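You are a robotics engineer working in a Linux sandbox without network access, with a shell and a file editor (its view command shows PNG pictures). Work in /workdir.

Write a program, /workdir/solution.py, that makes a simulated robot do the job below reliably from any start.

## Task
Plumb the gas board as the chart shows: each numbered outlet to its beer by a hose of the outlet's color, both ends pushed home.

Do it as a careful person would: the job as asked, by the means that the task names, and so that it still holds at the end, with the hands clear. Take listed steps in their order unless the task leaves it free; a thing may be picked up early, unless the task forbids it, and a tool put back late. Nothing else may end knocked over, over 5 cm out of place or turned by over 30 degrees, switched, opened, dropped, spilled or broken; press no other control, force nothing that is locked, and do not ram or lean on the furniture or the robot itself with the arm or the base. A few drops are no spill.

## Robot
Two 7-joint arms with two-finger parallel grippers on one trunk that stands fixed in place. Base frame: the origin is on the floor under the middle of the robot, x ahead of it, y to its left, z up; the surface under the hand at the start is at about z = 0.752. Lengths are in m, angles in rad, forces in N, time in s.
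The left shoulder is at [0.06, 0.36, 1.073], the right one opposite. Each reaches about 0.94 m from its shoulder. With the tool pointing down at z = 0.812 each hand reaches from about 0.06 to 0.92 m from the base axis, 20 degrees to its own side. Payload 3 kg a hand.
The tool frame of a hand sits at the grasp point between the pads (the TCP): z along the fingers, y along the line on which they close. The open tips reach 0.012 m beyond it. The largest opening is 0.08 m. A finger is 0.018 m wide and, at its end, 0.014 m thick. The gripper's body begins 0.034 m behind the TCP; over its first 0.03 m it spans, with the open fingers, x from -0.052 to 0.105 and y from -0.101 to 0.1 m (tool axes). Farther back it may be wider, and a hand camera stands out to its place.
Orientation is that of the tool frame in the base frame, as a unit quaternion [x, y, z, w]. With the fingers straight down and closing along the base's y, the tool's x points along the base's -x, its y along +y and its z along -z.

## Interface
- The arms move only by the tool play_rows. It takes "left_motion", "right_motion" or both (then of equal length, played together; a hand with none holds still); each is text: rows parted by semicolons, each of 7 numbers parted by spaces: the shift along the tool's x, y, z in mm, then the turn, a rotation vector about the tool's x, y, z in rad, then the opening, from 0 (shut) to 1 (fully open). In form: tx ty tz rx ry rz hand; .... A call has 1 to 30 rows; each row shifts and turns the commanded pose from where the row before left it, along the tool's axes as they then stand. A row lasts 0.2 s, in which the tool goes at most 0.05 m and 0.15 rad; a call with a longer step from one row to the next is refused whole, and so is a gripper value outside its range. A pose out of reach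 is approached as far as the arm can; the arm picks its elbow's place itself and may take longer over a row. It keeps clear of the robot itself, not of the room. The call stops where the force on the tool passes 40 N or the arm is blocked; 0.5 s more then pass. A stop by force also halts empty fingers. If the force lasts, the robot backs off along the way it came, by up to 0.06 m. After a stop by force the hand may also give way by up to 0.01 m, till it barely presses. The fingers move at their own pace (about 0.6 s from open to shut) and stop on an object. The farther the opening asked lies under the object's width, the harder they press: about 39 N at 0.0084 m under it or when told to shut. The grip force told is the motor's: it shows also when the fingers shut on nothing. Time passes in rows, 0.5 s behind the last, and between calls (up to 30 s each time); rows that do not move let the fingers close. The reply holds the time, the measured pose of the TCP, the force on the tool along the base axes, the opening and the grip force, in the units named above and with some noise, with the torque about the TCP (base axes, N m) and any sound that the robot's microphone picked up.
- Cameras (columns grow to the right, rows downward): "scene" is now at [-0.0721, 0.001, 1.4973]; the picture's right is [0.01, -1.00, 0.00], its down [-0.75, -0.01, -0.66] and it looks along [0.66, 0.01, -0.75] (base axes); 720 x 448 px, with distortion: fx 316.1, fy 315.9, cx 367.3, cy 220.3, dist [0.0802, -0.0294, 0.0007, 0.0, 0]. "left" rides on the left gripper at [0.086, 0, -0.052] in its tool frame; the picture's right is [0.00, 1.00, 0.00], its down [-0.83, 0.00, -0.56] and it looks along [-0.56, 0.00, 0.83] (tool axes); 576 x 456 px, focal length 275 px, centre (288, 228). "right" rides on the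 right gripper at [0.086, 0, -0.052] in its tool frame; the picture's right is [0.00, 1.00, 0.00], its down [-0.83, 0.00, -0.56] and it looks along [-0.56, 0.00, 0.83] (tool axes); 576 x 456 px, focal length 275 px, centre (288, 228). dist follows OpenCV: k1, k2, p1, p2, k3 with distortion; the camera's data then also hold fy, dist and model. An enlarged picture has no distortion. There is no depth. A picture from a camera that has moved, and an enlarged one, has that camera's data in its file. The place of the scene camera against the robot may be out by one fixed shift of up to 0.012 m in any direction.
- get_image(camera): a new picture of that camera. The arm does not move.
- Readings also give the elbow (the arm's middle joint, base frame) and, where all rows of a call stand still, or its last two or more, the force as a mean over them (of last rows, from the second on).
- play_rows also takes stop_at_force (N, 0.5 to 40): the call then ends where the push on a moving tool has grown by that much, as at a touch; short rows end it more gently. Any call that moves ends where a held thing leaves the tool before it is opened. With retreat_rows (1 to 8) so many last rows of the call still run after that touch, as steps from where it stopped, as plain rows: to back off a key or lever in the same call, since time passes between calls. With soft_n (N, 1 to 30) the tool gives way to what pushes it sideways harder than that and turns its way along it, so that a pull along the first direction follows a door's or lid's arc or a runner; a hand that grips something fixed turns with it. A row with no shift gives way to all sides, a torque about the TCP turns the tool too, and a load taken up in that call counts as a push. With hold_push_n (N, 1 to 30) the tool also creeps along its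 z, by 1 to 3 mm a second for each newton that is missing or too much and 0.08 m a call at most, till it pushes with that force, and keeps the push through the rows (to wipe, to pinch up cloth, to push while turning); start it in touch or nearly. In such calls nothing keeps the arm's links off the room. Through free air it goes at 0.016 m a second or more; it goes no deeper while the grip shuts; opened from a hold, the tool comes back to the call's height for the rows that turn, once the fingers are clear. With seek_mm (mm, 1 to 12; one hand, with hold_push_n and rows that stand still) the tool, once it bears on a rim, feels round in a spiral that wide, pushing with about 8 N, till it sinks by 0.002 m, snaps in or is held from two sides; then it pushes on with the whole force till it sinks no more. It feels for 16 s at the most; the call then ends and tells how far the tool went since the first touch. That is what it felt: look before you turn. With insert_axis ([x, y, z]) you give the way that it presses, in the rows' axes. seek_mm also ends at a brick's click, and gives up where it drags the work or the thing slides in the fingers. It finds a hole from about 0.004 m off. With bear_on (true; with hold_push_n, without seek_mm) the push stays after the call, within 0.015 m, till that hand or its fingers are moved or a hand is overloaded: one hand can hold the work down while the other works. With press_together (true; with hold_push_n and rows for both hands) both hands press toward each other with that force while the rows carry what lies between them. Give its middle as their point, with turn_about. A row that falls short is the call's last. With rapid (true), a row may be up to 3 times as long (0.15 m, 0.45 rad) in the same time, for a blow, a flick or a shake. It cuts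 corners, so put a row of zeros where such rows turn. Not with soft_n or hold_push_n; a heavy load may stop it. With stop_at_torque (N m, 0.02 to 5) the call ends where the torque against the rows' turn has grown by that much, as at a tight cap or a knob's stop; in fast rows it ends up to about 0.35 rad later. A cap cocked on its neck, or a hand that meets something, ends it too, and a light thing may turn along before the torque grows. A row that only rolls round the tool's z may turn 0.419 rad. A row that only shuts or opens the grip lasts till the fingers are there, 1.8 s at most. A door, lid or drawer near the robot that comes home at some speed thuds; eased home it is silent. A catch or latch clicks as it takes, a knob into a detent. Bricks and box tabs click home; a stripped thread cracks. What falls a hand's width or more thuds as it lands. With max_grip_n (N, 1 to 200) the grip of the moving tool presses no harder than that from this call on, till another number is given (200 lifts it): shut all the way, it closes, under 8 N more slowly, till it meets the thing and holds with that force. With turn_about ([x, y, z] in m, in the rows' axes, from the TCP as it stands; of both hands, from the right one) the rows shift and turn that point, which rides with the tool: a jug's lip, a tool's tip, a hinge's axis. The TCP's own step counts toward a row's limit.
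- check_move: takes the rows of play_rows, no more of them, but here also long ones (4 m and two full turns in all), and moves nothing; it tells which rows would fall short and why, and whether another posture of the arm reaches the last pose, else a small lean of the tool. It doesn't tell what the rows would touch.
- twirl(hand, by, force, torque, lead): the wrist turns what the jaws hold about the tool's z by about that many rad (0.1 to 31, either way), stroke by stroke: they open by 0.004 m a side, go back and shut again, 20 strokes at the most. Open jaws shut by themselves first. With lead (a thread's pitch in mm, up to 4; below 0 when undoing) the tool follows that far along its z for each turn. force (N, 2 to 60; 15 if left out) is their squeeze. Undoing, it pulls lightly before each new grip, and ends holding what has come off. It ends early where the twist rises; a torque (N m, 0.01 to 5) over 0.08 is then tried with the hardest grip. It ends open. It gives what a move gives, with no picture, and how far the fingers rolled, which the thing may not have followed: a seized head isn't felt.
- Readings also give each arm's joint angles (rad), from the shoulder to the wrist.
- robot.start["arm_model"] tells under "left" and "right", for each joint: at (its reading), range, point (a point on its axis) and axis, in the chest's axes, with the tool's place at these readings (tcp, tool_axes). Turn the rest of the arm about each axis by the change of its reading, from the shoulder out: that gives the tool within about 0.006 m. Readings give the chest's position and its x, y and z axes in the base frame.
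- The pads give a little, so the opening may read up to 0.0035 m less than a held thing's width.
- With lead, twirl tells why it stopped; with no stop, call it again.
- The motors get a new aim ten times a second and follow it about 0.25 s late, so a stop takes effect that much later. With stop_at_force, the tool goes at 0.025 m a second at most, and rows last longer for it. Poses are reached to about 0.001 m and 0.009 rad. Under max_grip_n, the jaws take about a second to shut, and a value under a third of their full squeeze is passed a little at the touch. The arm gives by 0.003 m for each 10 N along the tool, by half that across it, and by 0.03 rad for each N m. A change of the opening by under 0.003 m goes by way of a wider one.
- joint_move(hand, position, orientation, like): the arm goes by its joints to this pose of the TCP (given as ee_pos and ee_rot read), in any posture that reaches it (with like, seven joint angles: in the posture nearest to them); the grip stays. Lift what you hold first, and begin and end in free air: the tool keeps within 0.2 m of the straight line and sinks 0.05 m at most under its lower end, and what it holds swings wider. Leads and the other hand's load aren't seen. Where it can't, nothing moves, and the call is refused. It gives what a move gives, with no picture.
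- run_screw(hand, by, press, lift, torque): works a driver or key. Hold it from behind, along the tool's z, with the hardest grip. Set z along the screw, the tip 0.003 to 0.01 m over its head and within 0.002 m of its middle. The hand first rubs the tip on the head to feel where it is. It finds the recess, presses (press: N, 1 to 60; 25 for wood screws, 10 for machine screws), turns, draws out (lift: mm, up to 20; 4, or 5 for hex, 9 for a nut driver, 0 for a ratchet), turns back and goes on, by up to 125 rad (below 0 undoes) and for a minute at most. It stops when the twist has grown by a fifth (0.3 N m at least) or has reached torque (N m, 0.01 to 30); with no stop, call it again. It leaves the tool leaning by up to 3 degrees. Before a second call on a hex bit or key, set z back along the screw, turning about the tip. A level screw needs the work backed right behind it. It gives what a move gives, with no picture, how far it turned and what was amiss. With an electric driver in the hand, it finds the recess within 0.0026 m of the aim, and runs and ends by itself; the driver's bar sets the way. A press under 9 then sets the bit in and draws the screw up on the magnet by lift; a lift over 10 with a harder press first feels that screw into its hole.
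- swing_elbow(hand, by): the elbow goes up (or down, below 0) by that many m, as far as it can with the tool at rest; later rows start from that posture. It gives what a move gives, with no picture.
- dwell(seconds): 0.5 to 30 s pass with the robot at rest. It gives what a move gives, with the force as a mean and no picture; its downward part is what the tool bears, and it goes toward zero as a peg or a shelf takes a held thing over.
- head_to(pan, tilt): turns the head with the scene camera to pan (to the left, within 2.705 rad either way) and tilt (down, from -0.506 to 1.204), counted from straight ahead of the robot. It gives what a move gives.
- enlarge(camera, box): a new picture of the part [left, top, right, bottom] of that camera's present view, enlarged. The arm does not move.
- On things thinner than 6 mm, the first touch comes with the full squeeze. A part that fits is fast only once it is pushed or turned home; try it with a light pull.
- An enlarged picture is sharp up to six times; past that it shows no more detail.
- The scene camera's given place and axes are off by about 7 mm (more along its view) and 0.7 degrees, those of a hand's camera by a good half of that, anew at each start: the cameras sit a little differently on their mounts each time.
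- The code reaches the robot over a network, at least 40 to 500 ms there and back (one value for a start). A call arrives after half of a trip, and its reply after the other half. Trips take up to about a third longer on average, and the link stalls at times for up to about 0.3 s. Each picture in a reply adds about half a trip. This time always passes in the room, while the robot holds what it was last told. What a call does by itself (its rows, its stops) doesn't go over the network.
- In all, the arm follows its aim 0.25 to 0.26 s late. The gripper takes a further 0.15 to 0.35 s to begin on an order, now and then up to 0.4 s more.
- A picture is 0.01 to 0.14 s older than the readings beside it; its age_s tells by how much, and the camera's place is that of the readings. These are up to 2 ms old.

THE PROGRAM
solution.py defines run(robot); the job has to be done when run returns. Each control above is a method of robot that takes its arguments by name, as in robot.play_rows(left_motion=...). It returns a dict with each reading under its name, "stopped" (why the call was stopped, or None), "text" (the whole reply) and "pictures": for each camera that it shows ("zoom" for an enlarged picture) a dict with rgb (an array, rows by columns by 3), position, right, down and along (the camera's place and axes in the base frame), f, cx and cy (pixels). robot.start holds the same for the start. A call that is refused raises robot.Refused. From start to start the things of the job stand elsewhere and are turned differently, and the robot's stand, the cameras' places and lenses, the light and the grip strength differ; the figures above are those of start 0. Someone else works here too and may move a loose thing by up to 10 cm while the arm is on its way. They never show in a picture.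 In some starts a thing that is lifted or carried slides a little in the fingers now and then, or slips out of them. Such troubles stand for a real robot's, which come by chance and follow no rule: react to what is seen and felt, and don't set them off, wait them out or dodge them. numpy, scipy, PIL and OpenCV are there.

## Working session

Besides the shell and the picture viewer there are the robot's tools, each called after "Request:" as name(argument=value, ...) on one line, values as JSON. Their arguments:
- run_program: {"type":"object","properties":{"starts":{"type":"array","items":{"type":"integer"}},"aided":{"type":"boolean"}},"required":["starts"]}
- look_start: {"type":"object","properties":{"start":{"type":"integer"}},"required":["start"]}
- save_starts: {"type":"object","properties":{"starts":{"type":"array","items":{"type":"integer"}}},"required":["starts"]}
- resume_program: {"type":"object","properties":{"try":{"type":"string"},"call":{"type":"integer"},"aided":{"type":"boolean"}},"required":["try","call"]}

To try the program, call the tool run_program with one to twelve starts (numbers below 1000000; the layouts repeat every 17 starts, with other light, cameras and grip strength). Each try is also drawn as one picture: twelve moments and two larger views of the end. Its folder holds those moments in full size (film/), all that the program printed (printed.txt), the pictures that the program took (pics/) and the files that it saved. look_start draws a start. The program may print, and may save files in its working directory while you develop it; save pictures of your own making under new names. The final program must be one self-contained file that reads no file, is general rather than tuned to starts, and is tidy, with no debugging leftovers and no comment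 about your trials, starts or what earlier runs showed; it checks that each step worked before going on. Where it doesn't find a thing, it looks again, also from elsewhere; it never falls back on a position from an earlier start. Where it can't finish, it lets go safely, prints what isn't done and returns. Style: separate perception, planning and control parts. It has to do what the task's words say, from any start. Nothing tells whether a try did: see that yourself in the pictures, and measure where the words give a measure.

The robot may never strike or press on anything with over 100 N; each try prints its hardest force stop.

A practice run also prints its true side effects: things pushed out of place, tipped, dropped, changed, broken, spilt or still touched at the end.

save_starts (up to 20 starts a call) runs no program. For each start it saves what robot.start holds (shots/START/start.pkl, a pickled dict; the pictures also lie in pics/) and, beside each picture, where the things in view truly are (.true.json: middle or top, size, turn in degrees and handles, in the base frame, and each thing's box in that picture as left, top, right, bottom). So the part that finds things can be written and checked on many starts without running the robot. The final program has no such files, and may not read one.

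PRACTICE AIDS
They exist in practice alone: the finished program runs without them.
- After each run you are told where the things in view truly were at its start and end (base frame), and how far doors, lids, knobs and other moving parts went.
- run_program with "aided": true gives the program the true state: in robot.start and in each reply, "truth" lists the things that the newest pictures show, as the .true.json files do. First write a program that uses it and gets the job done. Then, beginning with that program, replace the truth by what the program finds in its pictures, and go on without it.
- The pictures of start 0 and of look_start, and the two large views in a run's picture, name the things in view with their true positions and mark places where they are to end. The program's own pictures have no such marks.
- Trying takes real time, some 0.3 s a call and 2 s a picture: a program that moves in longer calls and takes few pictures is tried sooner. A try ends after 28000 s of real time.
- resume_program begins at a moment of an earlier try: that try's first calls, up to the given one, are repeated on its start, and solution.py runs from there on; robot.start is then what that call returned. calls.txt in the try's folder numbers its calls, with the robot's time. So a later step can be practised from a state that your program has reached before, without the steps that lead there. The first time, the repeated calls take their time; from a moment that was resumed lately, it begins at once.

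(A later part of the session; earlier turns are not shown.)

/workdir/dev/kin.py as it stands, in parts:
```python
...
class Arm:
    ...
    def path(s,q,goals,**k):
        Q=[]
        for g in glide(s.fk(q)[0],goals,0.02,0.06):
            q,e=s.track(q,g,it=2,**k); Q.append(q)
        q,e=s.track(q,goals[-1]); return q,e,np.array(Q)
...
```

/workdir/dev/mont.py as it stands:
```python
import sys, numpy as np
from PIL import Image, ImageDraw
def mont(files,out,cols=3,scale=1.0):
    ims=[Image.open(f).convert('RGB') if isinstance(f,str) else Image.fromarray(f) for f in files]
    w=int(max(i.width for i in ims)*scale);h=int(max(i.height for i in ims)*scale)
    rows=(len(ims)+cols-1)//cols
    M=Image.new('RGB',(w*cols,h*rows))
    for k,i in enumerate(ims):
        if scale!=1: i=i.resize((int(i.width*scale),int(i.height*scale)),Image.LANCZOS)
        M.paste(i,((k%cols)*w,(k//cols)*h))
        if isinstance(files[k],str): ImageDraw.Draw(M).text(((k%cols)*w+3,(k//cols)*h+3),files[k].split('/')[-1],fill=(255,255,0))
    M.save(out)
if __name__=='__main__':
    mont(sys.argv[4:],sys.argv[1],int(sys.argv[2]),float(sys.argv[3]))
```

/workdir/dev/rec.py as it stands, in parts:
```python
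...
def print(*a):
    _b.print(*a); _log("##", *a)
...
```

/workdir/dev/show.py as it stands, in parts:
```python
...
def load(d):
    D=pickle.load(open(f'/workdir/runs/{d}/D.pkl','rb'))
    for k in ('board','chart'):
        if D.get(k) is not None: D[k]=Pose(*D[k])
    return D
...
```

Request:
run_program(starts=[34,35,37,38,39,40,41,43,44,45,46,47], aided=true)

```text
start 34: the program ran to its end; ended at 566 s after 381 calls; force stops 0; side effects: none; picture: runs/011_start34/film.png
truly, at the start (base frame, m): red gas hose middle [0.488, 0.344, 0.744]; red hose plug middle [0.469, 0.25, 0.748], turned -170.0 degrees; red hose plug middle [0.536, 0.261, 0.748], turned -171.0 degrees; red gas hose middle [0.619, -0.427, 0.744]; red hose plug middle [0.587, -0.337, 0.748], turned -1.0 degrees; red hose plug middle [0.655, -0.339, 0.748], turned -1.0 degrees; red gas hose middle [0.736, 0.317, 0.744]; red hose plug middle [0.721, 0.223, 0.748], turned -169.0 degrees; red hose plug middle [0.787, 0.236, 0.748], turned -169.0 degrees; red gas hose middle [0.721, -0.366, 0.744]; red hose plug middle [0.73, -0.271, 0.748], turned -26.0 degrees; red hose plug middle [0.791, -0.301, 0.748], turned -26.0 degrees; blue gas hose middle [0.64, 0.359, 0.744]; blue hose plug middle [0.593, 0.276, 0.748], turned 171.0 degrees; blue hose plug middle [0.66, 0.266, 0.748], turned 171.0 degrees; blue gas hose middle [0.462, -0.396, 0.744]
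truly, at the end (base frame, m): red gas hose middle [0.707, -0.048, 0.776]; red hose plug middle [0.72, 0.08, 0.782], turned 1.0 degrees; red hose plug middle [0.632, -0.145, 0.782], turned 180.0 degrees; red gas hose middle [0.734, -0.021, 0.786]; red hose plug middle [0.72, -0.145, 0.782], turned 180.0 degrees; red hose plug middle [0.676, 0.086, 0.782], turned 0.0 degrees; red gas hose middle [0.588, -0.045, 0.782]; red hose plug middle [0.632, 0.086, 0.782], turned 0.0 degrees; red hose plug middle [0.5, -0.145, 0.782], turned 180.0 degrees; red gas hose middle [0.588, -0.031, 0.808]; red hose plug middle [0.588, 0.085, 0.782], turned 180.0 degrees; red hose plug middle [0.588, -0.145, 0.783], turned 180.0 degrees; blue gas hose middle [0.559, -0.02, 0.783]; blue hose plug middle [0.5, 0.086, 0.782], turned 1.0 degrees; blue hose plug middle [0.544, -0.145, 0.782], turned 180.0 degrees; blue gas hose middle [0.631, -0.014, 0.776]
All lines are plumbed as the chart shows.

start 35: the program ran to its end; ended at 599 s after 379 calls; force stops 0; side effects: none; picture: runs/011_start35/film.png
truly, at the start (base frame, m): red gas hose middle [0.442, 0.23, 0.744]; red hose plug middle [0.451, 0.135, 0.748], turned -154.0 degrees; red hose plug middle [0.512, 0.165, 0.748], turned -154.0 degrees; red gas hose middle [0.609, -0.521, 0.744]; red hose plug middle [0.575, -0.429, 0.748], turned 1.0 degrees; red hose plug middle [0.643, -0.433, 0.748], turned 1.0 degrees; red gas hose middle [0.884, 0.202, 0.744]; red hose plug middle [0.801, 0.154, 0.748], turned 141.0 degrees; red hose plug middle [0.854, 0.111, 0.748], turned 141.0 degrees; red gas hose middle [0.759, -0.466, 0.744]; red hose plug middle [0.733, -0.374, 0.748], turned -5.0 degrees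; red hose plug middle [0.801, -0.38, 0.748], turned -5.0 degrees; blue gas hose middle [0.599, 0.27, 0.744]; blue hose plug middle [0.559, 0.184, 0.748], turned 176.0 degrees; blue hose plug middle [0.627, 0.179, 0.748], turned 176.0 degrees; blue gas hose middle [0.519, -0.519, 0.744]
truly, at the end (base frame, m): red gas hose middle [0.677, -0.13, 0.802]; red hose plug middle [0.632, -0.245, 0.782], turned -1.0 degrees; red hose plug middle [0.72, -0.015, 0.782], turned -2.0 degrees; red gas hose middle [0.734, -0.121, 0.788]; red hose plug middle [0.72, -0.245, 0.782], turned -180.0 degrees; red hose plug middle [0.676, -0.015, 0.782], turned 0.0 degrees; red gas hose middle [0.627, -0.129, 0.788]; red hose plug middle [0.588, -0.015, 0.782], turned 1.0 degrees; red hose plug middle [0.588, -0.245, 0.782], turned 180.0 degrees; red gas hose middle [0.588, -0.146, 0.781]; red hose plug middle [0.5, -0.245, 0.782], turned 179.0 degrees; red hose plug middle [0.632, -0.015, 0.782], turned -1.0 degrees; blue gas hose middle [0.559, -0.121, 0.78]; blue hose plug middle [0.5, -0.016, 0.782], turned 0.0 degrees; blue hose plug middle [0.544, -0.245, 0.782], turned 179.0 degrees; blue gas hose middle [0.632, -0.114, 0.775]
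All lines are plumbed as the chart shows.

start 37: the program ran to its end; ended at 219 s after 133 calls; force stops 0; side effects: none; picture: runs/011_start37/film.png
truly, at the start (base frame, m): red gas hose middle [0.534, 0.259, 0.744]; red hose plug middle [0.497, 0.171, 0.748], turned 178.0 degrees; red hose plug middle [0.565, 0.169, 0.748], turned 178.0 degrees; red gas hose middle [0.664, -0.486, 0.744]; red hose plug middle [0.631, -0.396, 0.748], turned -1.0 degrees; red hose plug middle [0.699, -0.396, 0.748], turned 0.0 degrees; red gas hose middle [0.741, 0.268, 0.744]; red hose plug middle [0.74, 0.172, 0.748], turned -160.0 degrees; red hose plug middle [0.803, 0.196, 0.748], turned -160.0 degrees; red gas hose middle [0.817, -0.437, 0.744]; red hose plug middle [0.744, -0.376, 0.748], turned 29.0 degrees; red hose plug middle [0.803, -0.343, 0.748], turned 29.0 degrees; blue gas hose middle [0.653, 0.267, 0.744]; blue hose plug middle [0.623, 0.176, 0.748], turned -177.0 degrees; blue hose plug middle [0.691, 0.179, 0.748], turned -178.0 degrees; blue gas hose middle [0.591, -0.418, 0.744]
truly, at the end (base frame, m): red gas hose middle [0.741, -0.027, 0.76]; red hose plug middle [0.683, -0.097, 0.761], turned 158.0 degrees; red hose plug middle [0.704, -0.104, 0.765], turned 132.0 degrees; red gas hose middle [0.664, -0.486, 0.744]; red hose plug middle [0.631, -0.396, 0.748], turned -1.0 degrees; red hose plug middle [0.699, -0.396, 0.748], turned 0.0 degrees; red gas hose middle [0.741, 0.268, 0.744]; red hose plug middle [0.74, 0.172, 0.748], turned -160.0 degrees; red hose plug middle [0.803, 0.196, 0.748], turned -160.0 degrees; red gas hose middle [0.817, -0.437, 0.744]; red hose plug middle [0.744, -0.376, 0.748], turned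 29.0 degrees; red hose plug middle [0.803, -0.343, 0.748], turned 29.0 degrees; blue gas hose middle [0.653, 0.267, 0.744]; blue hose plug middle [0.623, 0.176, 0.748], turned -177.0 degrees; blue hose plug middle [0.691, 0.179, 0.748], turned -178.0 degrees; blue gas hose middle [0.677, -0.066, 0.769]
Setback: a move of the left hand was cut short
Setback: a move of the left and right hand was cut short
Setback: a move of the left and right hand was cut short
Setback: a move of the left and right hand was cut short
Setback: a move of the left and right hand was cut short
Setback: a move of the left and right hand was cut short
Setback: a move of the left and right hand was cut short
Setback: a move of the left and right hand was cut short
Setback: a move of the left and right hand was cut short
Setback: a move of the left and right hand was cut short
Setback: a move of the left and right hand was cut short
Setback: a move of the left and right hand was cut short
Not done: outlet 1 has 0 of its two plugs home.
Not done: outlet 2 has 0 of its two plugs home.
Not done: outlet 3 has 0 of its two plugs home.
Not done: outlet 4 has 0 of its two plugs home.
Not done: outlet 6 has 0 of its two plugs home.

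start 38: the program ran to its end; ended at 631 s after 377 calls; force stops 0; side effects: none; picture: runs/011_start38/film.png
truly, at the start (base frame, m): red gas hose middle [0.519, 0.352, 0.744]; red hose plug middle [0.459, 0.277, 0.748], turned 162.0 degrees; red hose plug middle [0.524, 0.256, 0.748], turned 162.0 degrees; red gas hose middle [0.619, -0.403, 0.744]; red hose plug middle [0.587, -0.312, 0.748], turned -2.0 degrees; red hose plug middle [0.655, -0.314, 0.748], turned -1.0 degrees; red gas hose middle [0.709, 0.314, 0.744]; red hose plug middle [0.686, 0.221, 0.748], turned -174.0 degrees; red hose plug middle [0.753, 0.229, 0.748], turned -173.0 degrees; red gas hose middle [0.717, -0.368, 0.744]; red hose plug middle [0.7, -0.274, 0.748], turned -11.0 degrees; red hose plug middle [0.767, -0.286, 0.748], turned -11.0 degrees; blue gas hose middle [0.62, 0.378, 0.744]; blue hose plug middle [0.599, 0.285, 0.748], turned -172.0 degrees; blue hose plug middle [0.666, 0.294, 0.748], turned -172.0 degrees; blue gas hose middle [0.476, -0.367, 0.744]
truly, at the end (base frame, m): red gas hose middle [0.706, -0.044, 0.781]; red hose plug middle [0.72, 0.086, 0.782], turned 0.0 degrees; red hose plug middle [0.632, -0.145, 0.782], turned 179.0 degrees; red gas hose middle [0.735, -0.021, 0.788]; red hose plug middle [0.72, -0.145, 0.782], turned 179.0 degrees; red hose plug middle [0.676, 0.086, 0.782], turned 0.0 degrees; red gas hose middle [0.588, -0.045, 0.783]; red hose plug middle [0.632, 0.085, 0.782], turned 0.0 degrees; red hose plug middle [0.5, -0.145, 0.782], turned 179.0 degrees; red gas hose middle [0.593, -0.032, 0.81]; red hose plug middle [0.588, 0.085, 0.783], turned 179.0 degrees; red hose plug middle [0.588, -0.145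, 0.782], turned -180.0 degrees; blue gas hose middle [0.559, -0.02, 0.783]; blue hose plug middle [0.5, 0.086, 0.782], turned 1.0 degrees; blue hose plug middle [0.544, -0.145, 0.782], turned -180.0 degrees; blue gas hose middle [0.632, -0.015, 0.776]
All lines are plumbed as the chart shows.

start 39: the program ran to its end; ended at 688 s after 451 calls; force stops 0; side effects: none; picture: runs/011_start39/film.png
truly, at the start (base frame, m): red gas hose middle [0.58, 0.414, 0.744]; red hose plug middle [0.517, 0.343, 0.748], turned 159.0 degrees; red hose plug middle [0.58, 0.319, 0.748], turned 159.0 degrees; red gas hose middle [0.678, -0.339, 0.744]; red hose plug middle [0.628, -0.257, 0.748], turned 10.0 degrees; red hose plug middle [0.695, -0.245, 0.748], turned 10.0 degrees; red gas hose middle [0.811, 0.407, 0.744]; red hose plug middle [0.766, 0.323, 0.748], turned 172.0 degrees; red hose plug middle [0.833, 0.314, 0.748], turned 172.0 degrees; red gas hose middle [0.858, -0.316, 0.744]; red hose plug middle [0.777, -0.264, 0.748], turned 37.0 degrees; red hose plug middle [0.832, -0.224, 0.748], turned 37.0 degrees; blue gas hose middle [0.716, 0.392, 0.744]; blue hose plug middle [0.651, 0.322, 0.748], turned 158.0 degrees; blue hose plug middle [0.714, 0.297, 0.748], turned 158.0 degrees; blue gas hose middle [0.551, -0.372, 0.744]
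truly, at the end (base frame, m): red gas hose middle [0.756, 0.006, 0.778]; red hose plug middle [0.77, 0.136, 0.782], turned 0.0 degrees; red hose plug middle [0.682, -0.095, 0.782], turned 180.0 degrees; red gas hose middle [0.785, 0.028, 0.786]; red hose plug middle [0.77, -0.095, 0.782], turned 180.0 degrees; red hose plug middle [0.726, 0.135, 0.782], turned 0.0 degrees; red gas hose middle [0.677, 0.02, 0.784]; red hose plug middle [0.638, 0.135, 0.783], turned 0.0 degrees; red hose plug middle [0.638, -0.095, 0.782], turned 180.0 degrees; red gas hose middle [0.638, 0.004, 0.784]; red hose plug middle [0.55, -0.095, 0.782], turned 179.0 degrees; red hose plug middle [0.682, 0.136, 0.782], turned 0.0 degrees; blue gas hose middle [0.609, 0.03, 0.782]; blue hose plug middle [0.55, 0.136, 0.782], turned 0.0 degrees; blue hose plug middle [0.594, -0.095, 0.782], turned 180.0 degrees; blue gas hose middle [0.682, 0.036, 0.776]
Setback: the hanging plug has moved
Setback: the fingers didn't close on the hose
Setback: no plug is seen to hang still from the hose
All lines are plumbed as the chart shows.

start 40: the program ran to its end; ended at 846 s after 439 calls; force stops 0; side effects: none; picture: runs/011_start40/film.png
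truly, at the start (base frame, m): red gas hose middle [0.54, 0.332, 0.744]; red hose plug middle [0.518, 0.239, 0.748], turned -172.0 degrees; red hose plug middle [0.585, 0.248, 0.748], turned -172.0 degrees; red gas hose middle [0.688, -0.452, 0.746]; red hose plug middle [0.632, -0.375, 0.748], turned 16.0 degrees; red hose plug middle [0.691, -0.359, 0.749], turned 19.0 degrees; red gas hose middle [0.847, 0.256, 0.744]; red hose plug middle [0.822, 0.163, 0.748], turned -174.0 degrees; red hose plug middle [0.889, 0.17, 0.748], turned -175.0 degrees; red gas hose middle [0.757, -0.437, 0.748]; red hose plug middle [0.742, -0.344, 0.748], turned -12.0 degrees; red hose plug middle [0.804, -0.354, 0.748], turned -9.0 degrees; blue gas hose middle [0.655, 0.32, 0.744]; blue hose plug middle [0.637, 0.227, 0.748], turned -170.0 degrees; blue hose plug middle [0.704, 0.238, 0.748], turned -170.0 degrees; blue gas hose middle [0.508, -0.466, 0.744]
truly, at the end (base frame, m): red gas hose middle [0.756, -0.094, 0.786]; red hose plug middle [0.77, 0.036, 0.782], turned 0.0 degrees; red hose plug middle [0.682, -0.195, 0.782], turned 180.0 degrees; red gas hose middle [0.784, -0.07, 0.79]; red hose plug middle [0.77, -0.195, 0.782], turned 179.0 degrees; red hose plug middle [0.726, 0.036, 0.782], turned 0.0 degrees; red gas hose middle [0.678, -0.08, 0.781]; red hose plug middle [0.638, 0.036, 0.782], turned 1.0 degrees; red hose plug middle [0.638, -0.195, 0.782], turned 180.0 degrees; red gas hose middle [0.639, -0.095, 0.784]; red hose plug middle [0.55, -0.195, 0.782], turned 179.0 degrees; red hose plug middle [0.682, 0.036, 0.782], turned 0.0 degrees; blue gas hose middle [0.609, -0.07, 0.783]; blue hose plug middle [0.55, 0.035, 0.782], turned 1.0 degrees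; blue hose plug middle [0.594, -0.195, 0.782], turned 180.0 degrees; blue gas hose middle [0.682, -0.064, 0.776]
Setback: the fingers met something on their way down
All lines are plumbed as the chart shows.

start 41: the program ran to its end; ended at 654 s after 390 calls; force stops 0; side effects: none; picture: runs/011_start41/film.png
truly, at the start (base frame, m): red gas hose middle [0.57, 0.36, 0.744]; red hose plug middle [0.502, 0.293, 0.748], turned 156.0 degrees; red hose plug middle [0.564, 0.265, 0.748], turned 156.0 degrees; red gas hose middle [0.641, -0.351, 0.744]; red hose plug middle [0.625, -0.257, 0.748], turned -11.0 degrees; red hose plug middle [0.691, -0.27, 0.748], turned -11.0 degrees; red gas hose middle [0.799, 0.357, 0.744]; red hose plug middle [0.747, 0.277, 0.748], turned 168.0 degrees; red hose plug middle [0.813, 0.262, 0.748], turned 168.0 degrees; red gas hose middle [0.796, -0.326, 0.744]; red hose plug middle [0.762, -0.237, 0.748], turned 0.0 degrees; red hose plug middle [0.83, -0.237, 0.748], turned 0.0 degrees; blue gas hose middle [0.686, 0.422, 0.744]; blue hose plug middle [0.624, 0.349, 0.748], turned 161.0 degrees; blue hose plug middle [0.689, 0.326, 0.748], turned 161.0 degrees; blue gas hose middle [0.551, -0.315, 0.744]
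truly, at the end (base frame, m): red gas hose middle [0.756, 0.006, 0.784]; red hose plug middle [0.77, 0.135, 0.782], turned 0.0 degrees; red hose plug middle [0.682, -0.095, 0.782], turned 180.0 degrees; red gas hose middle [0.785, 0.029, 0.78]; red hose plug middle [0.77, -0.095, 0.782], turned 179.0 degrees; red hose plug middle [0.726, 0.134, 0.782], turned 0.0 degrees; red gas hose middle [0.638, 0.005, 0.784]; red hose plug middle [0.682, 0.135, 0.782], turned 0.0 degrees; red hose plug middle [0.55, -0.095, 0.782], turned 179.0 degrees; red gas hose middle [0.677, 0.02, 0.782]; red hose plug middle [0.638, -0.095, 0.782], turned 180.0 degrees; red hose plug middle [0.638, 0.135, 0.782], turned 0.0 degrees; blue gas hose middle [0.61, 0.03, 0.784]; blue hose plug middle [0.55, 0.135, 0.782], turned 1.0 degrees; blue hose plug middle [0.594, -0.095, 0.782], turned 179.0 degrees; blue gas hose middle [0.682, 0.036, 0.775]
All lines are plumbed as the chart shows.

start 43: the program ran to its end; ended at 648 s after 404 calls; force stops 0; side effects: none; picture: runs/011_start43/film.png
truly, at the start (base frame, m): red gas hose middle [0.506, 0.257, 0.744]; red hose plug middle [0.512, 0.162, 0.748], turned -156.0 degrees; red hose plug middle [0.574, 0.19, 0.748], turned -156.0 degrees; red gas hose middle [0.701, -0.478, 0.744]; red hose plug middle [0.631, -0.411, 0.748], turned 25.0 degrees; red hose plug middle [0.693, -0.382, 0.748], turned 26.0 degrees; red gas hose middle [0.795, 0.254, 0.744]; red hose plug middle [0.77, 0.162, 0.748], turned -174.0 degrees; red hose plug middle [0.838, 0.168, 0.748], turned -175.0 degrees; red gas hose middle [0.821, -0.423, 0.744]; red hose plug middle [0.772, -0.341, 0.748], turned 10.0 degrees;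 red hose plug middle [0.838, -0.328, 0.748], turned 11.0 degrees; blue gas hose middle [0.674, 0.304, 0.744]; blue hose plug middle [0.652, 0.211, 0.748], turned -173.0 degrees; blue hose plug middle [0.719, 0.22, 0.748], turned -173.0 degrees; blue gas hose middle [0.489, -0.443, 0.744]
truly, at the end (base frame, m): red gas hose middle [0.725, -0.079, 0.802]; red hose plug middle [0.682, -0.195, 0.782], turned -1.0 degrees; red hose plug middle [0.769, 0.035, 0.782], turned -2.0 degrees; red gas hose middle [0.784, -0.071, 0.786]; red hose plug middle [0.77, -0.195, 0.782], turned 179.0 degrees; red hose plug middle [0.726, 0.035, 0.782], turned 0.0 degrees; red gas hose middle [0.64, -0.082, 0.806]; red hose plug middle [0.638, -0.195, 0.782], turned 0.0 degrees; red hose plug middle [0.638, 0.035, 0.783], turned -1.0 degrees; red gas hose middle [0.638, -0.096, 0.784]; red hose plug middle [0.55, -0.195, 0.782], turned 179.0 degrees; red hose plug middle [0.682, 0.035, 0.782], turned 0.0 degrees; blue gas hose middle [0.609, -0.071, 0.782]; blue hose plug middle [0.55, 0.035, 0.782], turned 1.0 degrees; blue hose plug middle [0.594, -0.195, 0.782], turned 180.0 degrees; blue gas hose middle [0.682, -0.064, 0.778]
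Setback: the hanging plug has moved
All lines are plumbed as the chart shows.

start 44: the program ran to its end; ended at 673 s after 438 calls; force stops 0; side effects: none; picture: runs/011_start44/film.png
truly, at the start (base frame, m): red gas hose middle [0.472, 0.258, 0.744]; red hose plug middle [0.469, 0.162, 0.748], turned -161.0 degrees; red hose plug middle [0.533, 0.184, 0.748], turned -161.0 degrees; red gas hose middle [0.651, -0.469, 0.744]; red hose plug middle [0.586, -0.399, 0.748], turned 22.0 degrees; red hose plug middle [0.649, -0.373, 0.748], turned 22.0 degrees; red gas hose middle [0.732, 0.283, 0.744]; red hose plug middle [0.683, 0.201, 0.748], turned 170.0 degrees; red hose plug middle [0.75, 0.189, 0.748], turned 170.0 degrees; red gas hose middle [0.825, -0.445, 0.744]; red hose plug middle [0.752, -0.383, 0.748], turned 29.0 degrees; red hose plug middle [0.811, -0.35, 0.748], turned 29.0 degrees; blue gas hose middle [0.61, 0.281, 0.744]; blue hose plug middle [0.576, 0.192, 0.748], turned -180.0 degrees; blue hose plug middle [0.644, 0.192, 0.748], turned 180.0 degrees; blue gas hose middle [0.501, -0.491, 0.744]
truly, at the end (base frame, m): red gas hose middle [0.706, -0.094, 0.779]; red hose plug middle [0.72, 0.036, 0.782], turned 0.0 degrees; red hose plug middle [0.632, -0.195, 0.782], turned 179.0 degrees; red gas hose middle [0.735, -0.071, 0.788]; red hose plug middle [0.72, -0.195, 0.782], turned 180.0 degrees; red hose plug middle [0.676, 0.036, 0.782], turned 1.0 degrees; red gas hose middle [0.588, -0.095, 0.785]; red hose plug middle [0.632, 0.036, 0.782], turned 0.0 degrees; red hose plug middle [0.5, -0.195, 0.782], turned 179.0 degrees; red gas hose middle [0.627, -0.08, 0.78]; red hose plug middle [0.588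, -0.195, 0.782], turned 180.0 degrees; red hose plug middle [0.588, 0.035, 0.783], turned 1.0 degrees; blue gas hose middle [0.559, -0.07, 0.79]; blue hose plug middle [0.5, 0.036, 0.782], turned 1.0 degrees; blue hose plug middle [0.544, -0.195, 0.782], turned 179.0 degrees; blue gas hose middle [0.632, -0.064, 0.775]
Setback: the hanging plug wasn't taken well
Setback: the hanging plug wasn't taken well
Setback: the hanging plug wasn't taken well
All lines are plumbed as the chart shows.

start 45: the program ran to its end; ended at 766 s after 390 calls; force stops 0; side effects: none; picture: runs/011_start45/film.png
truly, at the start (base frame, m): red gas hose middle [0.503, 0.465, 0.744]; red hose plug middle [0.458, 0.381, 0.748], turned 173.0 degrees; red hose plug middle [0.525, 0.372, 0.748], turned 173.0 degrees; red gas hose middle [0.601, -0.329, 0.744]; red hose plug middle [0.573, -0.238, 0.748], turned -4.0 degrees; red hose plug middle [0.641, -0.242, 0.748], turned -4.0 degrees; red gas hose middle [0.759, 0.402, 0.744]; red hose plug middle [0.697, 0.328, 0.748], turned 161.0 degrees; red hose plug middle [0.762, 0.306, 0.748], turned 161.0 degrees; red gas hose middle [0.716, -0.338, 0.744]; red hose plug middle [0.701, -0.244, 0.748], turned -11.0 degrees; red hose plug middle [0.767, -0.257, 0.748], turned -11.0 degrees; blue gas hose middle [0.599, 0.439, 0.744]; blue hose plug middle [0.582, 0.345, 0.748], turned -169.0 degrees; blue hose plug middle [0.649, 0.358, 0.748], turned -170.0 degrees; blue gas hose middle [0.489, -0.337, 0.744]
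truly, at the end (base frame, m): red gas hose middle [0.706, 0.056, 0.772]; red hose plug middle [0.72, 0.186, 0.782], turned 0.0 degrees; red hose plug middle [0.632, -0.045, 0.782], turned 179.0 degrees; red gas hose middle [0.735, 0.079, 0.781]; red hose plug middle [0.72, -0.045, 0.782], turned -180.0 degrees; red hose plug middle [0.676, 0.185, 0.782], turned 0.0 degrees; red gas hose middle [0.587, 0.055, 0.786]; red hose plug middle [0.632, 0.186, 0.782], turned 0.0 degrees; red hose plug middle [0.5, -0.045, 0.782], turned 179.0 degrees; red gas hose middle [0.626, 0.07, 0.779]; red hose plug middle [0.588, -0.045, 0.782], turned 180.0 degrees; red hose plug middle [0.588, 0.186, 0.782], turned 0.0 degrees; blue gas hose middle [0.559, 0.079, 0.787]; blue hose plug middle [0.5, 0.184, 0.782], turned 1.0 degrees; blue hose plug middle [0.544, -0.045, 0.782], turned 180.0 degrees; blue gas hose middle [0.63, 0.085, 0.771]
Setback: no plug is seen to hang still from the hose
All lines are plumbed as the chart shows.

start 46: the program ran to its end; ended at 647 s after 389 calls; force stops 0; side effects: none; picture: runs/011_start46/film.png
truly, at the start (base frame, m): red gas hose middle [0.47, 0.306, 0.744]; red hose plug middle [0.451, 0.212, 0.748], turned -170.0 degrees; red hose plug middle [0.518, 0.223, 0.748], turned -170.0 degrees; red gas hose middle [0.608, -0.373, 0.744]; red hose plug middle [0.583, -0.281, 0.748], turned -6.0 degrees; red hose plug middle [0.651, -0.287, 0.748], turned -5.0 degrees; red gas hose middle [0.722, 0.358, 0.744]; red hose plug middle [0.688, 0.269, 0.748], turned 180.0 degrees; red hose plug middle [0.756, 0.269, 0.748], turned 180.0 degrees; red gas hose middle [0.792, -0.345, 0.744]; red hose plug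 middle [0.732, -0.27, 0.748], turned 18.0 degrees; red hose plug middle [0.797, -0.249, 0.748], turned 18.0 degrees; blue gas hose middle [0.582, 0.317, 0.744]; blue hose plug middle [0.563, 0.223, 0.748], turned -170.0 degrees; blue hose plug middle [0.63, 0.234, 0.748], turned -171.0 degrees; blue gas hose middle [0.47, -0.368, 0.744]
truly, at the end (base frame, m): red gas hose middle [0.706, -0.045, 0.778]; red hose plug middle [0.72, 0.084, 0.782], turned 0.0 degrees; red hose plug middle [0.632, -0.145, 0.782], turned 179.0 degrees; red gas hose middle [0.735, -0.021, 0.787]; red hose plug middle [0.72, -0.145, 0.782], turned 179.0 degrees; red hose plug middle [0.676, 0.085, 0.782], turned 0.0 degrees; red gas hose middle [0.586, -0.044, 0.79]; red hose plug middle [0.632, 0.085, 0.782], turned 0.0 degrees; red hose plug middle [0.5, -0.145, 0.782], turned 179.0 degrees; red gas hose middle [0.627, -0.03, 0.784]; red hose plug middle [0.588, -0.145, 0.782], turned 180.0 degrees; red hose plug middle [0.588, 0.085, 0.782], turned 1.0 degrees; blue gas hose middle [0.529, -0.028, 0.804]; blue hose plug middle [0.544, -0.145, 0.782], turned -1.0 degrees; blue hose plug middle [0.5, 0.085, 0.782], turned 0.0 degrees; blue gas hose middle [0.632, -0.014, 0.778]
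All lines are plumbed as the chart shows.

start 47: the program ran to its end; ended at 693 s after 433 calls; force stops 0; side effects: none; picture: runs/011_start47/film.png
truly, at the start (base frame, m): red gas hose middle [0.492, 0.409, 0.744]; red hose plug middle [0.446, 0.326, 0.748], turned 171.0 degrees; red hose plug middle [0.513, 0.315, 0.748], turned 171.0 degrees; red gas hose middle [0.587, -0.271, 0.744]; red hose plug middle [0.574, -0.177, 0.748], turned -13.0 degrees; red hose plug middle [0.64, -0.192, 0.748], turned -13.0 degrees; red gas hose middle [0.818, 0.438, 0.744]; red hose plug middle [0.744, 0.378, 0.748], turned 150.0 degrees; red hose plug middle [0.803, 0.343, 0.748], turned 150.0 degrees; red gas hose middle [0.802, -0.258, 0.744]; red hose plug middle [0.744, -0.182, 0.748], turned 17.0 degrees; red hose plug middle [0.809, -0.163, 0.748], turned 17.0 degrees; blue gas hose middle [0.571, 0.464, 0.744]; blue hose plug middle [0.574, 0.368, 0.748], turned -157.0 degrees; blue hose plug middle [0.637, 0.395, 0.748], turned -157.0 degrees; blue gas hose middle [0.471, -0.332, 0.744]
truly, at the end (base frame, m): red gas hose middle [0.706, 0.055, 0.785]; red hose plug middle [0.72, 0.186, 0.782], turned 0.0 degrees; red hose plug middle [0.632, -0.045, 0.782], turned 180.0 degrees; red gas hose middle [0.702, 0.069, 0.81]; red hose plug middle [0.676, 0.184, 0.782], turned -180.0 degrees; red hose plug middle [0.72, -0.045, 0.782], turned -180.0 degrees; red gas hose middle [0.627, 0.071, 0.788]; red hose plug middle [0.588, 0.186, 0.782], turned 1.0 degrees; red hose plug middle [0.588, -0.045, 0.782], turned -180.0 degrees; red gas hose middle [0.588, 0.054, 0.781]; red hose plug middle [0.5, -0.045, 0.782], turned 179.0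 degrees; red hose plug middle [0.632, 0.185, 0.783], turned 1.0 degrees; blue gas hose middle [0.559, 0.08, 0.785]; blue hose plug middle [0.5, 0.186, 0.782], turned 1.0 degrees; blue hose plug middle [0.544, -0.045, 0.782], turned 179.0 degrees; blue gas hose middle [0.633, 0.086, 0.778]
Setback: the plug didn't latch
Setback: the plug didn't latch
Setback: the plug didn't latch
Setback: the plug didn't latch
All lines are plumbed as the chart shows.
```

```bash
cd /workdir; cat > dev/dig.sh <<'EOF'
#!/bin/bash
# digest of a run log
grep -E "##|held_plug|hanging_plug|refit_spot|picture|REFUSED|REACH" runs/$1/log.txt | awk '/picture/{p=p" "$4; next}{print p": "$0; p=""}' | sed -E 's/array//g; s/ +/ /g' | cut -c1-${2:-200}
EOF
chmod +x dev/dig.sh; sed -E 's/q\[[^]]*\]//g; s/ +/ /g' runs/011_start37/log.txt | tail -n 95 | cut -c1-330 | head -60
```

```text
 65 [108.0] plug_in_first/plug_in/push_home/relax/step | r [ 0.726 -0.192 0.789] F[ 0.6 -3.3 0.4] op 15.4 17.1 
 66 [109.0] plug_in_first/plug_in/push_home/relax/hold_still | r [ 0.726 -0.192 0.789] F[-0.2 -2.6 0.5] op 15.4 16.9 
 67 [110.5] plug_in_first/plug_in/push_home/step | r [ 0.726 -0.192 0.789] F[ 2.6 -5.8 -0.6] op 15.4 16.9 
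 68 [111.5] plug_in_first/plug_in/push_home/step | r [ 0.726 -0.192 0.789] F[ 0.5 -1.7 -1.7] op 15.4 16.9 
 69 [112.7] plug_in_first/plug_in/set_grip/hold_still | r [ 0.726 -0.19 0.79 ] F[ 0.2 -1.1 -0.5] op 15.6 27.0 
 70 [114.8] plug_in_first/plug_in/move | r [ 0.674 -0.266 0.987] F[ 0.2 -0.2 -0.4] op 15.6 27.0 
 71 [115.8] plug_in_first/plug_in/park | r [ 0.675 -0.267 1.029] F[-0.5 0.1 -0.2] op 15.6 27.0 
 72 [118.3] plug_in_first/plug_in/park/swing | r [ 0.359 -0.55 1.05 ] F[-0.6 -1.1 -0.7] op 15.6 27.0 
 73 [120.3] plug_in_second/move | l [0.594 0.003 0.808] F[ 0.6 -0.6 -0.2] op 15.6 27.0 
 74 plug_in_second/plug_in/measure_hold/look picture 25 left
 held_plug 0.3s (array([ 3.1, -0. , 0.2]), -0.4, 'was', array([ 2. , -0. , 0.3]), 'err [ 29.3 -160.7 59.5] tilt 90/90')
 75 [122.5] plug_in_second/plug_in/move | l [0.594 0.008 0.781] F[0.4 0.3 1.1] op 15.6 27.0 
 76 [123.4] plug_in_second/plug_in/settle/move | l [0.594 0.01 0.782] F[-0.2 1.2 -1. ] op 15.6 27.0 
 77 [124.3] plug_in_second/plug_in/settle/step | l [0.593 0.01 0.781] F[-0.1 0.6 0.1] op 15.6 27.0 
 78 [125.2] plug_in_second/plug_in/settle/step | l [0.593 0.01 0.782] F[0. 0.5 0.5] op 15.6 27.0 
 79 [128.9] plug_in_second/plug_in/push_home/step | l [0.594 0.027 0.783] F[ 2.7 -1.2 1.4] op 15.0 27.0 STOP stopped in row 15 (left hand): the force on the tool changed by as much as was asked; the commanded 
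 80 [135.8] plug_in_second/plug_in/push_home/hold_still | l [0.594 0.032 0.782] F[ 0.7 -9.6 0.7] op 14.7 27.0 snap STOP stopped in row 2 (left hand): it sank and bears again, or is held from two sides; the commanded pose
 81 [136.9] plug_in_second/plug_in/push_home/relax/hold_still | l [0.594 0.032 0.782] F[ 0.4 -0.1 0.1] op 14.7 27.0 
 82 [138.4] plug_in_second/plug_in/push_home/step | l [0.594 0.032 0.782] F[-1.6 6.5 1.2] op 14.7 27.0 
 83 [139.4] plug_in_second/plug_in/push_home/step | l [0.594 0.032 0.782] F[-0.5 0.8 -0.5] op 14.7 27.0 
 84 [141.0] plug_in_second/plug_in/set_grip/hold_still | l [0.594 0.032 0.782] F[ 0.1 0.3 -0.1] op 26.9 27.0 
 85 [143.1] plug_in_second/plug_in/move | l [0.544 0.114 0.976] F[-0.1 0. 0. ] op 26.9 27.0 
 86 [144.7] plug_in_second/plug_in/park | l [0.544 0.112 1.032] F[ 0.4 0.3 -0.4] op 26.9 27.0 
 87 [146.8] plug_in_second/plug_in/park/swing | l [0.36 0.55 1.05] F[ 0.3 -0.8 0.4] op 26.9 27.0 
 88 fetch_hose/find_grasp/look_closely/look picture 26 scene
 survey 0.9s ([('r', [0.496, 0.173], 1), ('r', [0.564, 0.172], 1), ('r', [0.736, 0.175], 1), ('r', [0.8, 0.199], 1), ('b', [0.621, 0.179], 0)], 83)
 89 fetch_hose/find_grasp/look_closely/look picture 27 scene
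 survey 0.6s ([('r', [0.633, -0.4], 1), ('r', [0.7, -0.4], 1)], 53)
 90 [152.9] fetch_hose/set_out/move | l [0.496 0.175 1.089] F[ 0. -0.3 0.3] op 29.9 27.0 
 91 [155.4] fetch_hose/move | l [0.427 0.18 0.866] F[ 0.4 -0.3 -0.2] op 29.9 27.0 
 92 fetch_hose/look picture 28 left
 93 [157.6] fetch_hose/move | l [0.496 0.175 0.8 ] F[-0.8 0.2 0.2] op 29.9 27.0 
 94 fetch_hose/look picture 29 left
 refit_spot 0.2s (True, (array([ 0.0014, 0.0012, -0.0014]), array([-0.0416, -0.9991, 0.0027]), 'err [-0. 0.8 -2.2] tilt 90/90'))
 95 [158.9] fetch_hose/settle/move | l [0.497 0.177 0.777] F[-1.1 0.4 -0.3] op 29.9 27.0 
 96 [159.7] fetch_hose/settle/step | l [0.497 0.177 0.777] F[-0.4 0.3 0.1] op 29.9 27.0 
 97 [160.6] fetch_hose/settle/step | l [0.497 0.176 0.778] F[0.2 0.6 0.5] op 29.9 27.0 
 98 [163.1] fetch_hose | l [0.497 0.177 0.759] F[0. 0.1 0.2] op 29.9 27.0 
 99 [165.0] fetch_hose | l [0.497 0.176 0.755] F[ 0.3 0.4 -0.5] op 29.9 27.0 
 100 [166.3] fetch_hose/set_grip/hold_still | l [0.497 0.176 0.755] F[-0.1 -0.2 0. ] op 16.6 27.0 
 101 [170.2] fetch_hose/move | l [0.494 0.175 1.089] F[ 0.2 -0.3 -0.8] op 16.6 27.0 
 102 take_free_plug/measure_hold/look picture 30 left
 held_plug 0.3s (array([-1.7, 0. , 8.4]), 24.0, 'was', array([-1.2, -0. , 7.6]), 'err [ 0.5 1.2 -2.2] tilt 88/90')
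 103 [174.3] take_free_plug/set_out/move | l [ 0.582 -0.026 1.198] F[ 0.2 0.8 -0.7] op 16.6 27.0 REACH left hand out of reach, approached as far as the arm can: row 13 (row 13: the arm is stretched; short by 0.007 m and 0.035 rad)
## Setback: a move of the left hand was cut short
 104 take_free_plug/measure_hold/look picture 31 left
 held_plug 0.3s (array([-2. , -0. , 9.6]), 21.4, 'was', array([-1.7, 0. , 8.4]), 'err [ 1.1 0.1 -2.9] tilt 93/93')
 105 [176.0] take_free_plug/set_out/move | l [ 0.581 -0.029 1.201] F[ 0.9 -0.5 -1.1] op 16.6 27.0 
 106 [179.5] take_free_plug/set_out/swing | r [ 0.631 -0.29 1.066] F[-0.4 -0.8 -0.4] op 16.6 27.0 
 107 [181.9] take_free_plug/move | r [ 0.585 -0.192 1.008] F[-0.2 0.4 0.5] op 16.6 60.1 
 108 take_free_plug/look picture 32 right
 109 [184.1] take_free_plug/move | r [ 0.675 -0.19 1.005] F[0.1 0.4 0.2] op 16.6 60.1 
 110 take_free_plug/look picture 33 right
 hanging_plug 3.9s (0.79, array([ 0.0179, -0.0535, 0.0071]), array([-0.4694, -0.1149, -0.8755]), 'err [0.4 0.6 0.3] tilt 29/30')
 111 [189.6] take_free_plug/move | r [ 0.651 -0.127 1.02 ] F[ 0. 0.2 -0.5] op 16.6 40.0 
 112 take_free_plug/look picture 34 right
 113 [191.2] take_free_plug/settle/move | r [ 0.649 -0.083 1.017] F[-0.3 0.6 -0.2] op 16.6 40.0 
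 114 [192.1] take_free_plug/settle/step | r [ 0.649 -0.085 1.016] F[ 0.1 0.4 -0.1] op 16.6 40.0 
 115 [193.4] take_free_plug/set_grip/hold_still | r [ 0.649 -0.085 1.015] F[ 0.1 0.1 -0.1] op 16.6 15.9 
 116 take_free_plug/measure_hold/look picture 35 right
```

```bash
cd /workdir; sed -E 's/q\[[^]]*\]//g; s/ +/ /g' runs/011_start34/log.txt | grep -n -E "plug_in" | grep -E "\[ ?0.7[12][0-9]* +0.0[5-9]" | cut -c1-250; grep "real time" runs/011_*/log.txt
```

```text
62: 53 [ 85.2] plug_in_first/move | l [0.72 0.054 0.815] F[-0.1 0.5 -0.4] | r [ 0.72 -0.129 0.889] F[-0.2 -0.3 -0.7] op 16.8 14.7 
67: 56 [ 87.4] plug_in_first/plug_in/move | l [0.72 0.057 0.789] F[-0.6 0.2 0. ] op 16.8 14.7 
68: 57 [ 88.2] plug_in_first/plug_in/settle/move | l [0.72 0.061 0.79 ] F[ 1.3 -0.6 -0.5] op 16.8 14.7 
69: 58 [ 91.4] plug_in_first/plug_in/push_home/step | l [0.72 0.075 0.792] F[ 3. -0.8 0.9] op 14.8 14.7 STOP stopped in row 13 (left hand): the force on the tool changed by as much as was asked; the commanded 
70: 59 [ 97.8] plug_in_first/plug_in/push_home/hold_still | l [0.72 0.075 0.792] F[-0.2 -8.2 1.7] op 14.7 14.7 STOP stopped in row 2 (left hand): it sank and bears again, or is held from two sides; the commanded pose
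71: 60 [ 98.8] plug_in_first/plug_in/push_home/relax/hold_still | l [0.72 0.075 0.792] F[ 0.4 -1.3 -0.3] op 14.7 14.7 
72: 61 [100.1] plug_in_first/plug_in/push_home/step | l [0.721 0.075 0.792] F[-1.5 5.2 1.4] op 14.7 14.7 
73: 62 [100.9] plug_in_first/plug_in/push_home/step | l [0.72 0.075 0.792] F[-0.1 -0.4 -0.1] op 14.7 14.7 
74: 63 [102.5] plug_in_first/plug_in/set_grip/hold_still | l [0.721 0.075 0.792] F[-0.2 0.1 0.1] op 27.1 14.7 
199: 172 [260.9] plug_in_first/move | l [0.721 0.07 0.889] F[-0.5 0.2 -0.5] | r [ 0.72 -0.114 0.812] F[-0.1 0. 0. ] op 14.6 16.7 
runs/011_start34/log.txt:real time 1205.8471117019653
runs/011_start35/log.txt:real time 1157.916505098343
runs/011_start37/log.txt:real time 507.64401054382324
runs/011_start38/log.txt:real time 1267.651661157608
runs/011_start39/log.txt:real time 1390.108178138733
runs/011_start40/log.txt:real time 1610.4025673866272
runs/011_start41/log.txt:real time 1282.9119448661804
runs/011_start43/log.txt:real time 1308.8608756065369
runs/011_start44/log.txt:real time 1395.840350151062
runs/011_start45/log.txt:real time 1413.4823162555695
runs/011_start46/log.txt:real time 1275.7987451553345
runs/011_start47/log.txt:real time 1417.5866358280182
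```

```bash
cd /workdir; cat > dev/pushes.py <<'EOF'
import sys,re,glob
sys.path.insert(0,'/workdir/dev')
from show import *
for d in sorted(glob.glob(f'/workdir/runs/{sys.argv[1]}_*')):
    name=d.split('/')[-1]; D=load(name); B=D['board']
    L=open(d+'/log.txt').read().split('\n'); out=[]; cur=None; last=None
    for l in L:
        m=re.match(r'\s*(\d+) \[\s*([\d.]+)\] (\S+) \| (\w) \[([^]]*)\] F\[([^]]*)\].* op (\S+) (\S+) ?(\w*)',l)
        if not m: continue
        n,t,tag,h,p,F,ol,orr,heard=m.groups(); p=np.array(p.split(),float); op=ol if h=='l' else orr
        if 'push_home' in tag:
            if cur is None: cur=[f"{n}{h} op{lop}"]; p0=last
            if 'relax' not in tag and len(cur)<int(sys.argv[2]):
                dd=1000*(p-p0); cur.append(f"[{abs(dd[1]):.0f} x{dd[0]:+.0f} z{dd[2]:+.0f} op{op} {'SNAP' if heard=='snap' else heard}{'*' if 'STOP' in l else ''}]")
        else:
            if cur: out.append(' '.join(cur))
            cur=None; last=p; lop=op
    print(name,sum('SNAP' in o for o in out),'snaps of',len(out))
    for o in out:
        if len(sys.argv)>3 or 'SNAP' not in o.split(']')[0]: print('   ',o)
EOF
python3 dev/pushes.py 011 3
```

```text
011_start34 11 snaps of 12
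    58l op16.8 [14 x+0 z+2 op14.8 *] [14 x+0 z+2 op14.7 *]
    197l op14.6 [20 x+1 z-1 op14.6 ] [22 x+1 z-1 op14.6 SNAP*]
    254r op15.4 [14 x+0 z+0 op14.7 *] [18 x+0 z+0 op14.6 SNAP*]
    353r op16.7 [16 x+0 z+2 op16.1 *] [20 x+0 z+5 op14.7 SNAP*]
011_start35 12 snaps of 12
    122l op16.7 [17 x-1 z+0 op16.6 *] [21 x-1 z+0 op16.6 SNAP*]
011_start37 2 snaps of 2
    79l op15.6 [17 x+1 z+1 op15.0 *] [22 x+1 z+0 op14.7 SNAP*]
011_start38 12 snaps of 12
    176r op16.8 [13 x+1 z+0 op16.5 *] [19 x+1 z+0 op14.7 SNAP*]
    294l op16.8 [15 x+0 z+0 op16.7 *] [19 x+0 z+0 op16.7 SNAP*]
011_start39 12 snaps of 12
    440l op15.8 [16 x+0 z+0 op15.8 *] [18 x+0 z+0 op15.7 SNAP*]
011_start40 12 snaps of 12
    79l op15.9 [18 x+1 z+2 op15.8 *] [22 x+1 z+1 op15.1 SNAP*]
    125l op17.1 [16 x+0 z+2 op16.8 *] [20 x+1 z+2 op16.8 SNAP*]
    186l op16.8 [18 x+0 z+0 op16.7 *] [21 x+0 z+0 op16.8 SNAP*]
    248r op17.0 [13 x+0 z-1 op17.0 *] [17 x+0 z+1 op14.8 SNAP*]
    428l op16.1 [17 x+0 z+0 op16.0 *] [20 x+0 z+0 op15.8 SNAP*]
011_start41 12 snaps of 12
    62r op16.8 [3 x-1 z+1 op16.8 *] [18 x+0 z-2 op16.8 SNAP*]
    255r op16.0 [13 x+0 z+0 op14.9 *] [16 x+0 z+0 op14.8 SNAP*]
011_start43 12 snaps of 12
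    198r op16.6 [15 x+0 z+0 op16.6 ] [19 x+0 z-1 op16.7 SNAP*]
    339l op15.9 [14 x+1 z+0 op15.6 *] [18 x+1 z+0 op14.6 SNAP*]
    379l op16.7 [17 x+1 z+3 op16.6 ] [21 x+1 z+3 op16.6 SNAP*]
011_start44 12 snaps of 12
    193r op16.9 [14 x-1 z-1 op16.9 *] [19 x-1 z-2 op16.9 SNAP*]
    206l op15.7 [17 x-1 z+1 op15.4 *] [22 x-1 z+0 op14.8 SNAP*]
    247l op17.0 [14 x-1 z+0 op16.9 *] [21 x-1 z-1 op14.9 SNAP*]
    262r op16.4 [15 x+0 z+0 op14.9 *] [19 x+0 z+0 op14.5 SNAP*]
    366r op15.7 [14 x+0 z+0 op14.9 *] [17 x+0 z-1 op14.8 SNAP*]
011_start45 12 snaps of 12
    125r op16.6 [2 x+0 z+0 op16.6 *] [17 x+1 z-2 op16.6 SNAP*]
    200r op16.5 [3 x+0 z+0 op16.5 *] [15 x+1 z-1 op16.0 SNAP*]
    317r op14.6 [3 x-1 z-2 op14.6 *] [17 x+0 z-3 op14.6 SNAP*]
    360r op16.0 [3 x+0 z+0 op16.0 *] [18 x+1 z-1 op14.8 SNAP*]
011_start46 12 snaps of 12
    63r op16.8 [14 x+1 z+1 op16.6 *] [21 x+1 z-1 op15.0 SNAP*]
    299l op16.8 [15 x+1 z+1 op16.7 *] [23 x+1 z+0 op16.1 SNAP*]
011_start47 13 snaps of 16
    62r op14.8 [8 x+0 z-2 op14.5 *] [19 x+0 z-1 op14.5 SNAP*]
    120l op14.4 [19 x+0 z+1 op14.4 ] [20 x+0 z+1 op14.4 SNAP*]
    135r op15.7 [0 x+1 z+0 op15.6 *] [6 x+5 z+6 op15.6 *]
    149r op15.7 [0 x-2 z+1 op15.7 *] [6 x-2 z+7 op15.7 *]
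    163r op15.7 [0 x-1 z+1 op15.6 *] [6 x-3 z+7 op15.6 *]
    217r op16.8 [14 x+0 z+0 op16.9 *] [19 x+0 z-2 op16.6 SNAP*]
    279r op16.3 [2 x+0 z+0 op16.3 *] [17 x+0 z-3 op16.7 SNAP*]
    295l op15.7 [15 x+0 z+1 op15.4 *] [18 x+1 z+1 op14.8 SNAP*]
    364r op15.8 [15 x+1 z-1 op15.0 *] [16 x+1 z+0 op14.9 SNAP*]
```

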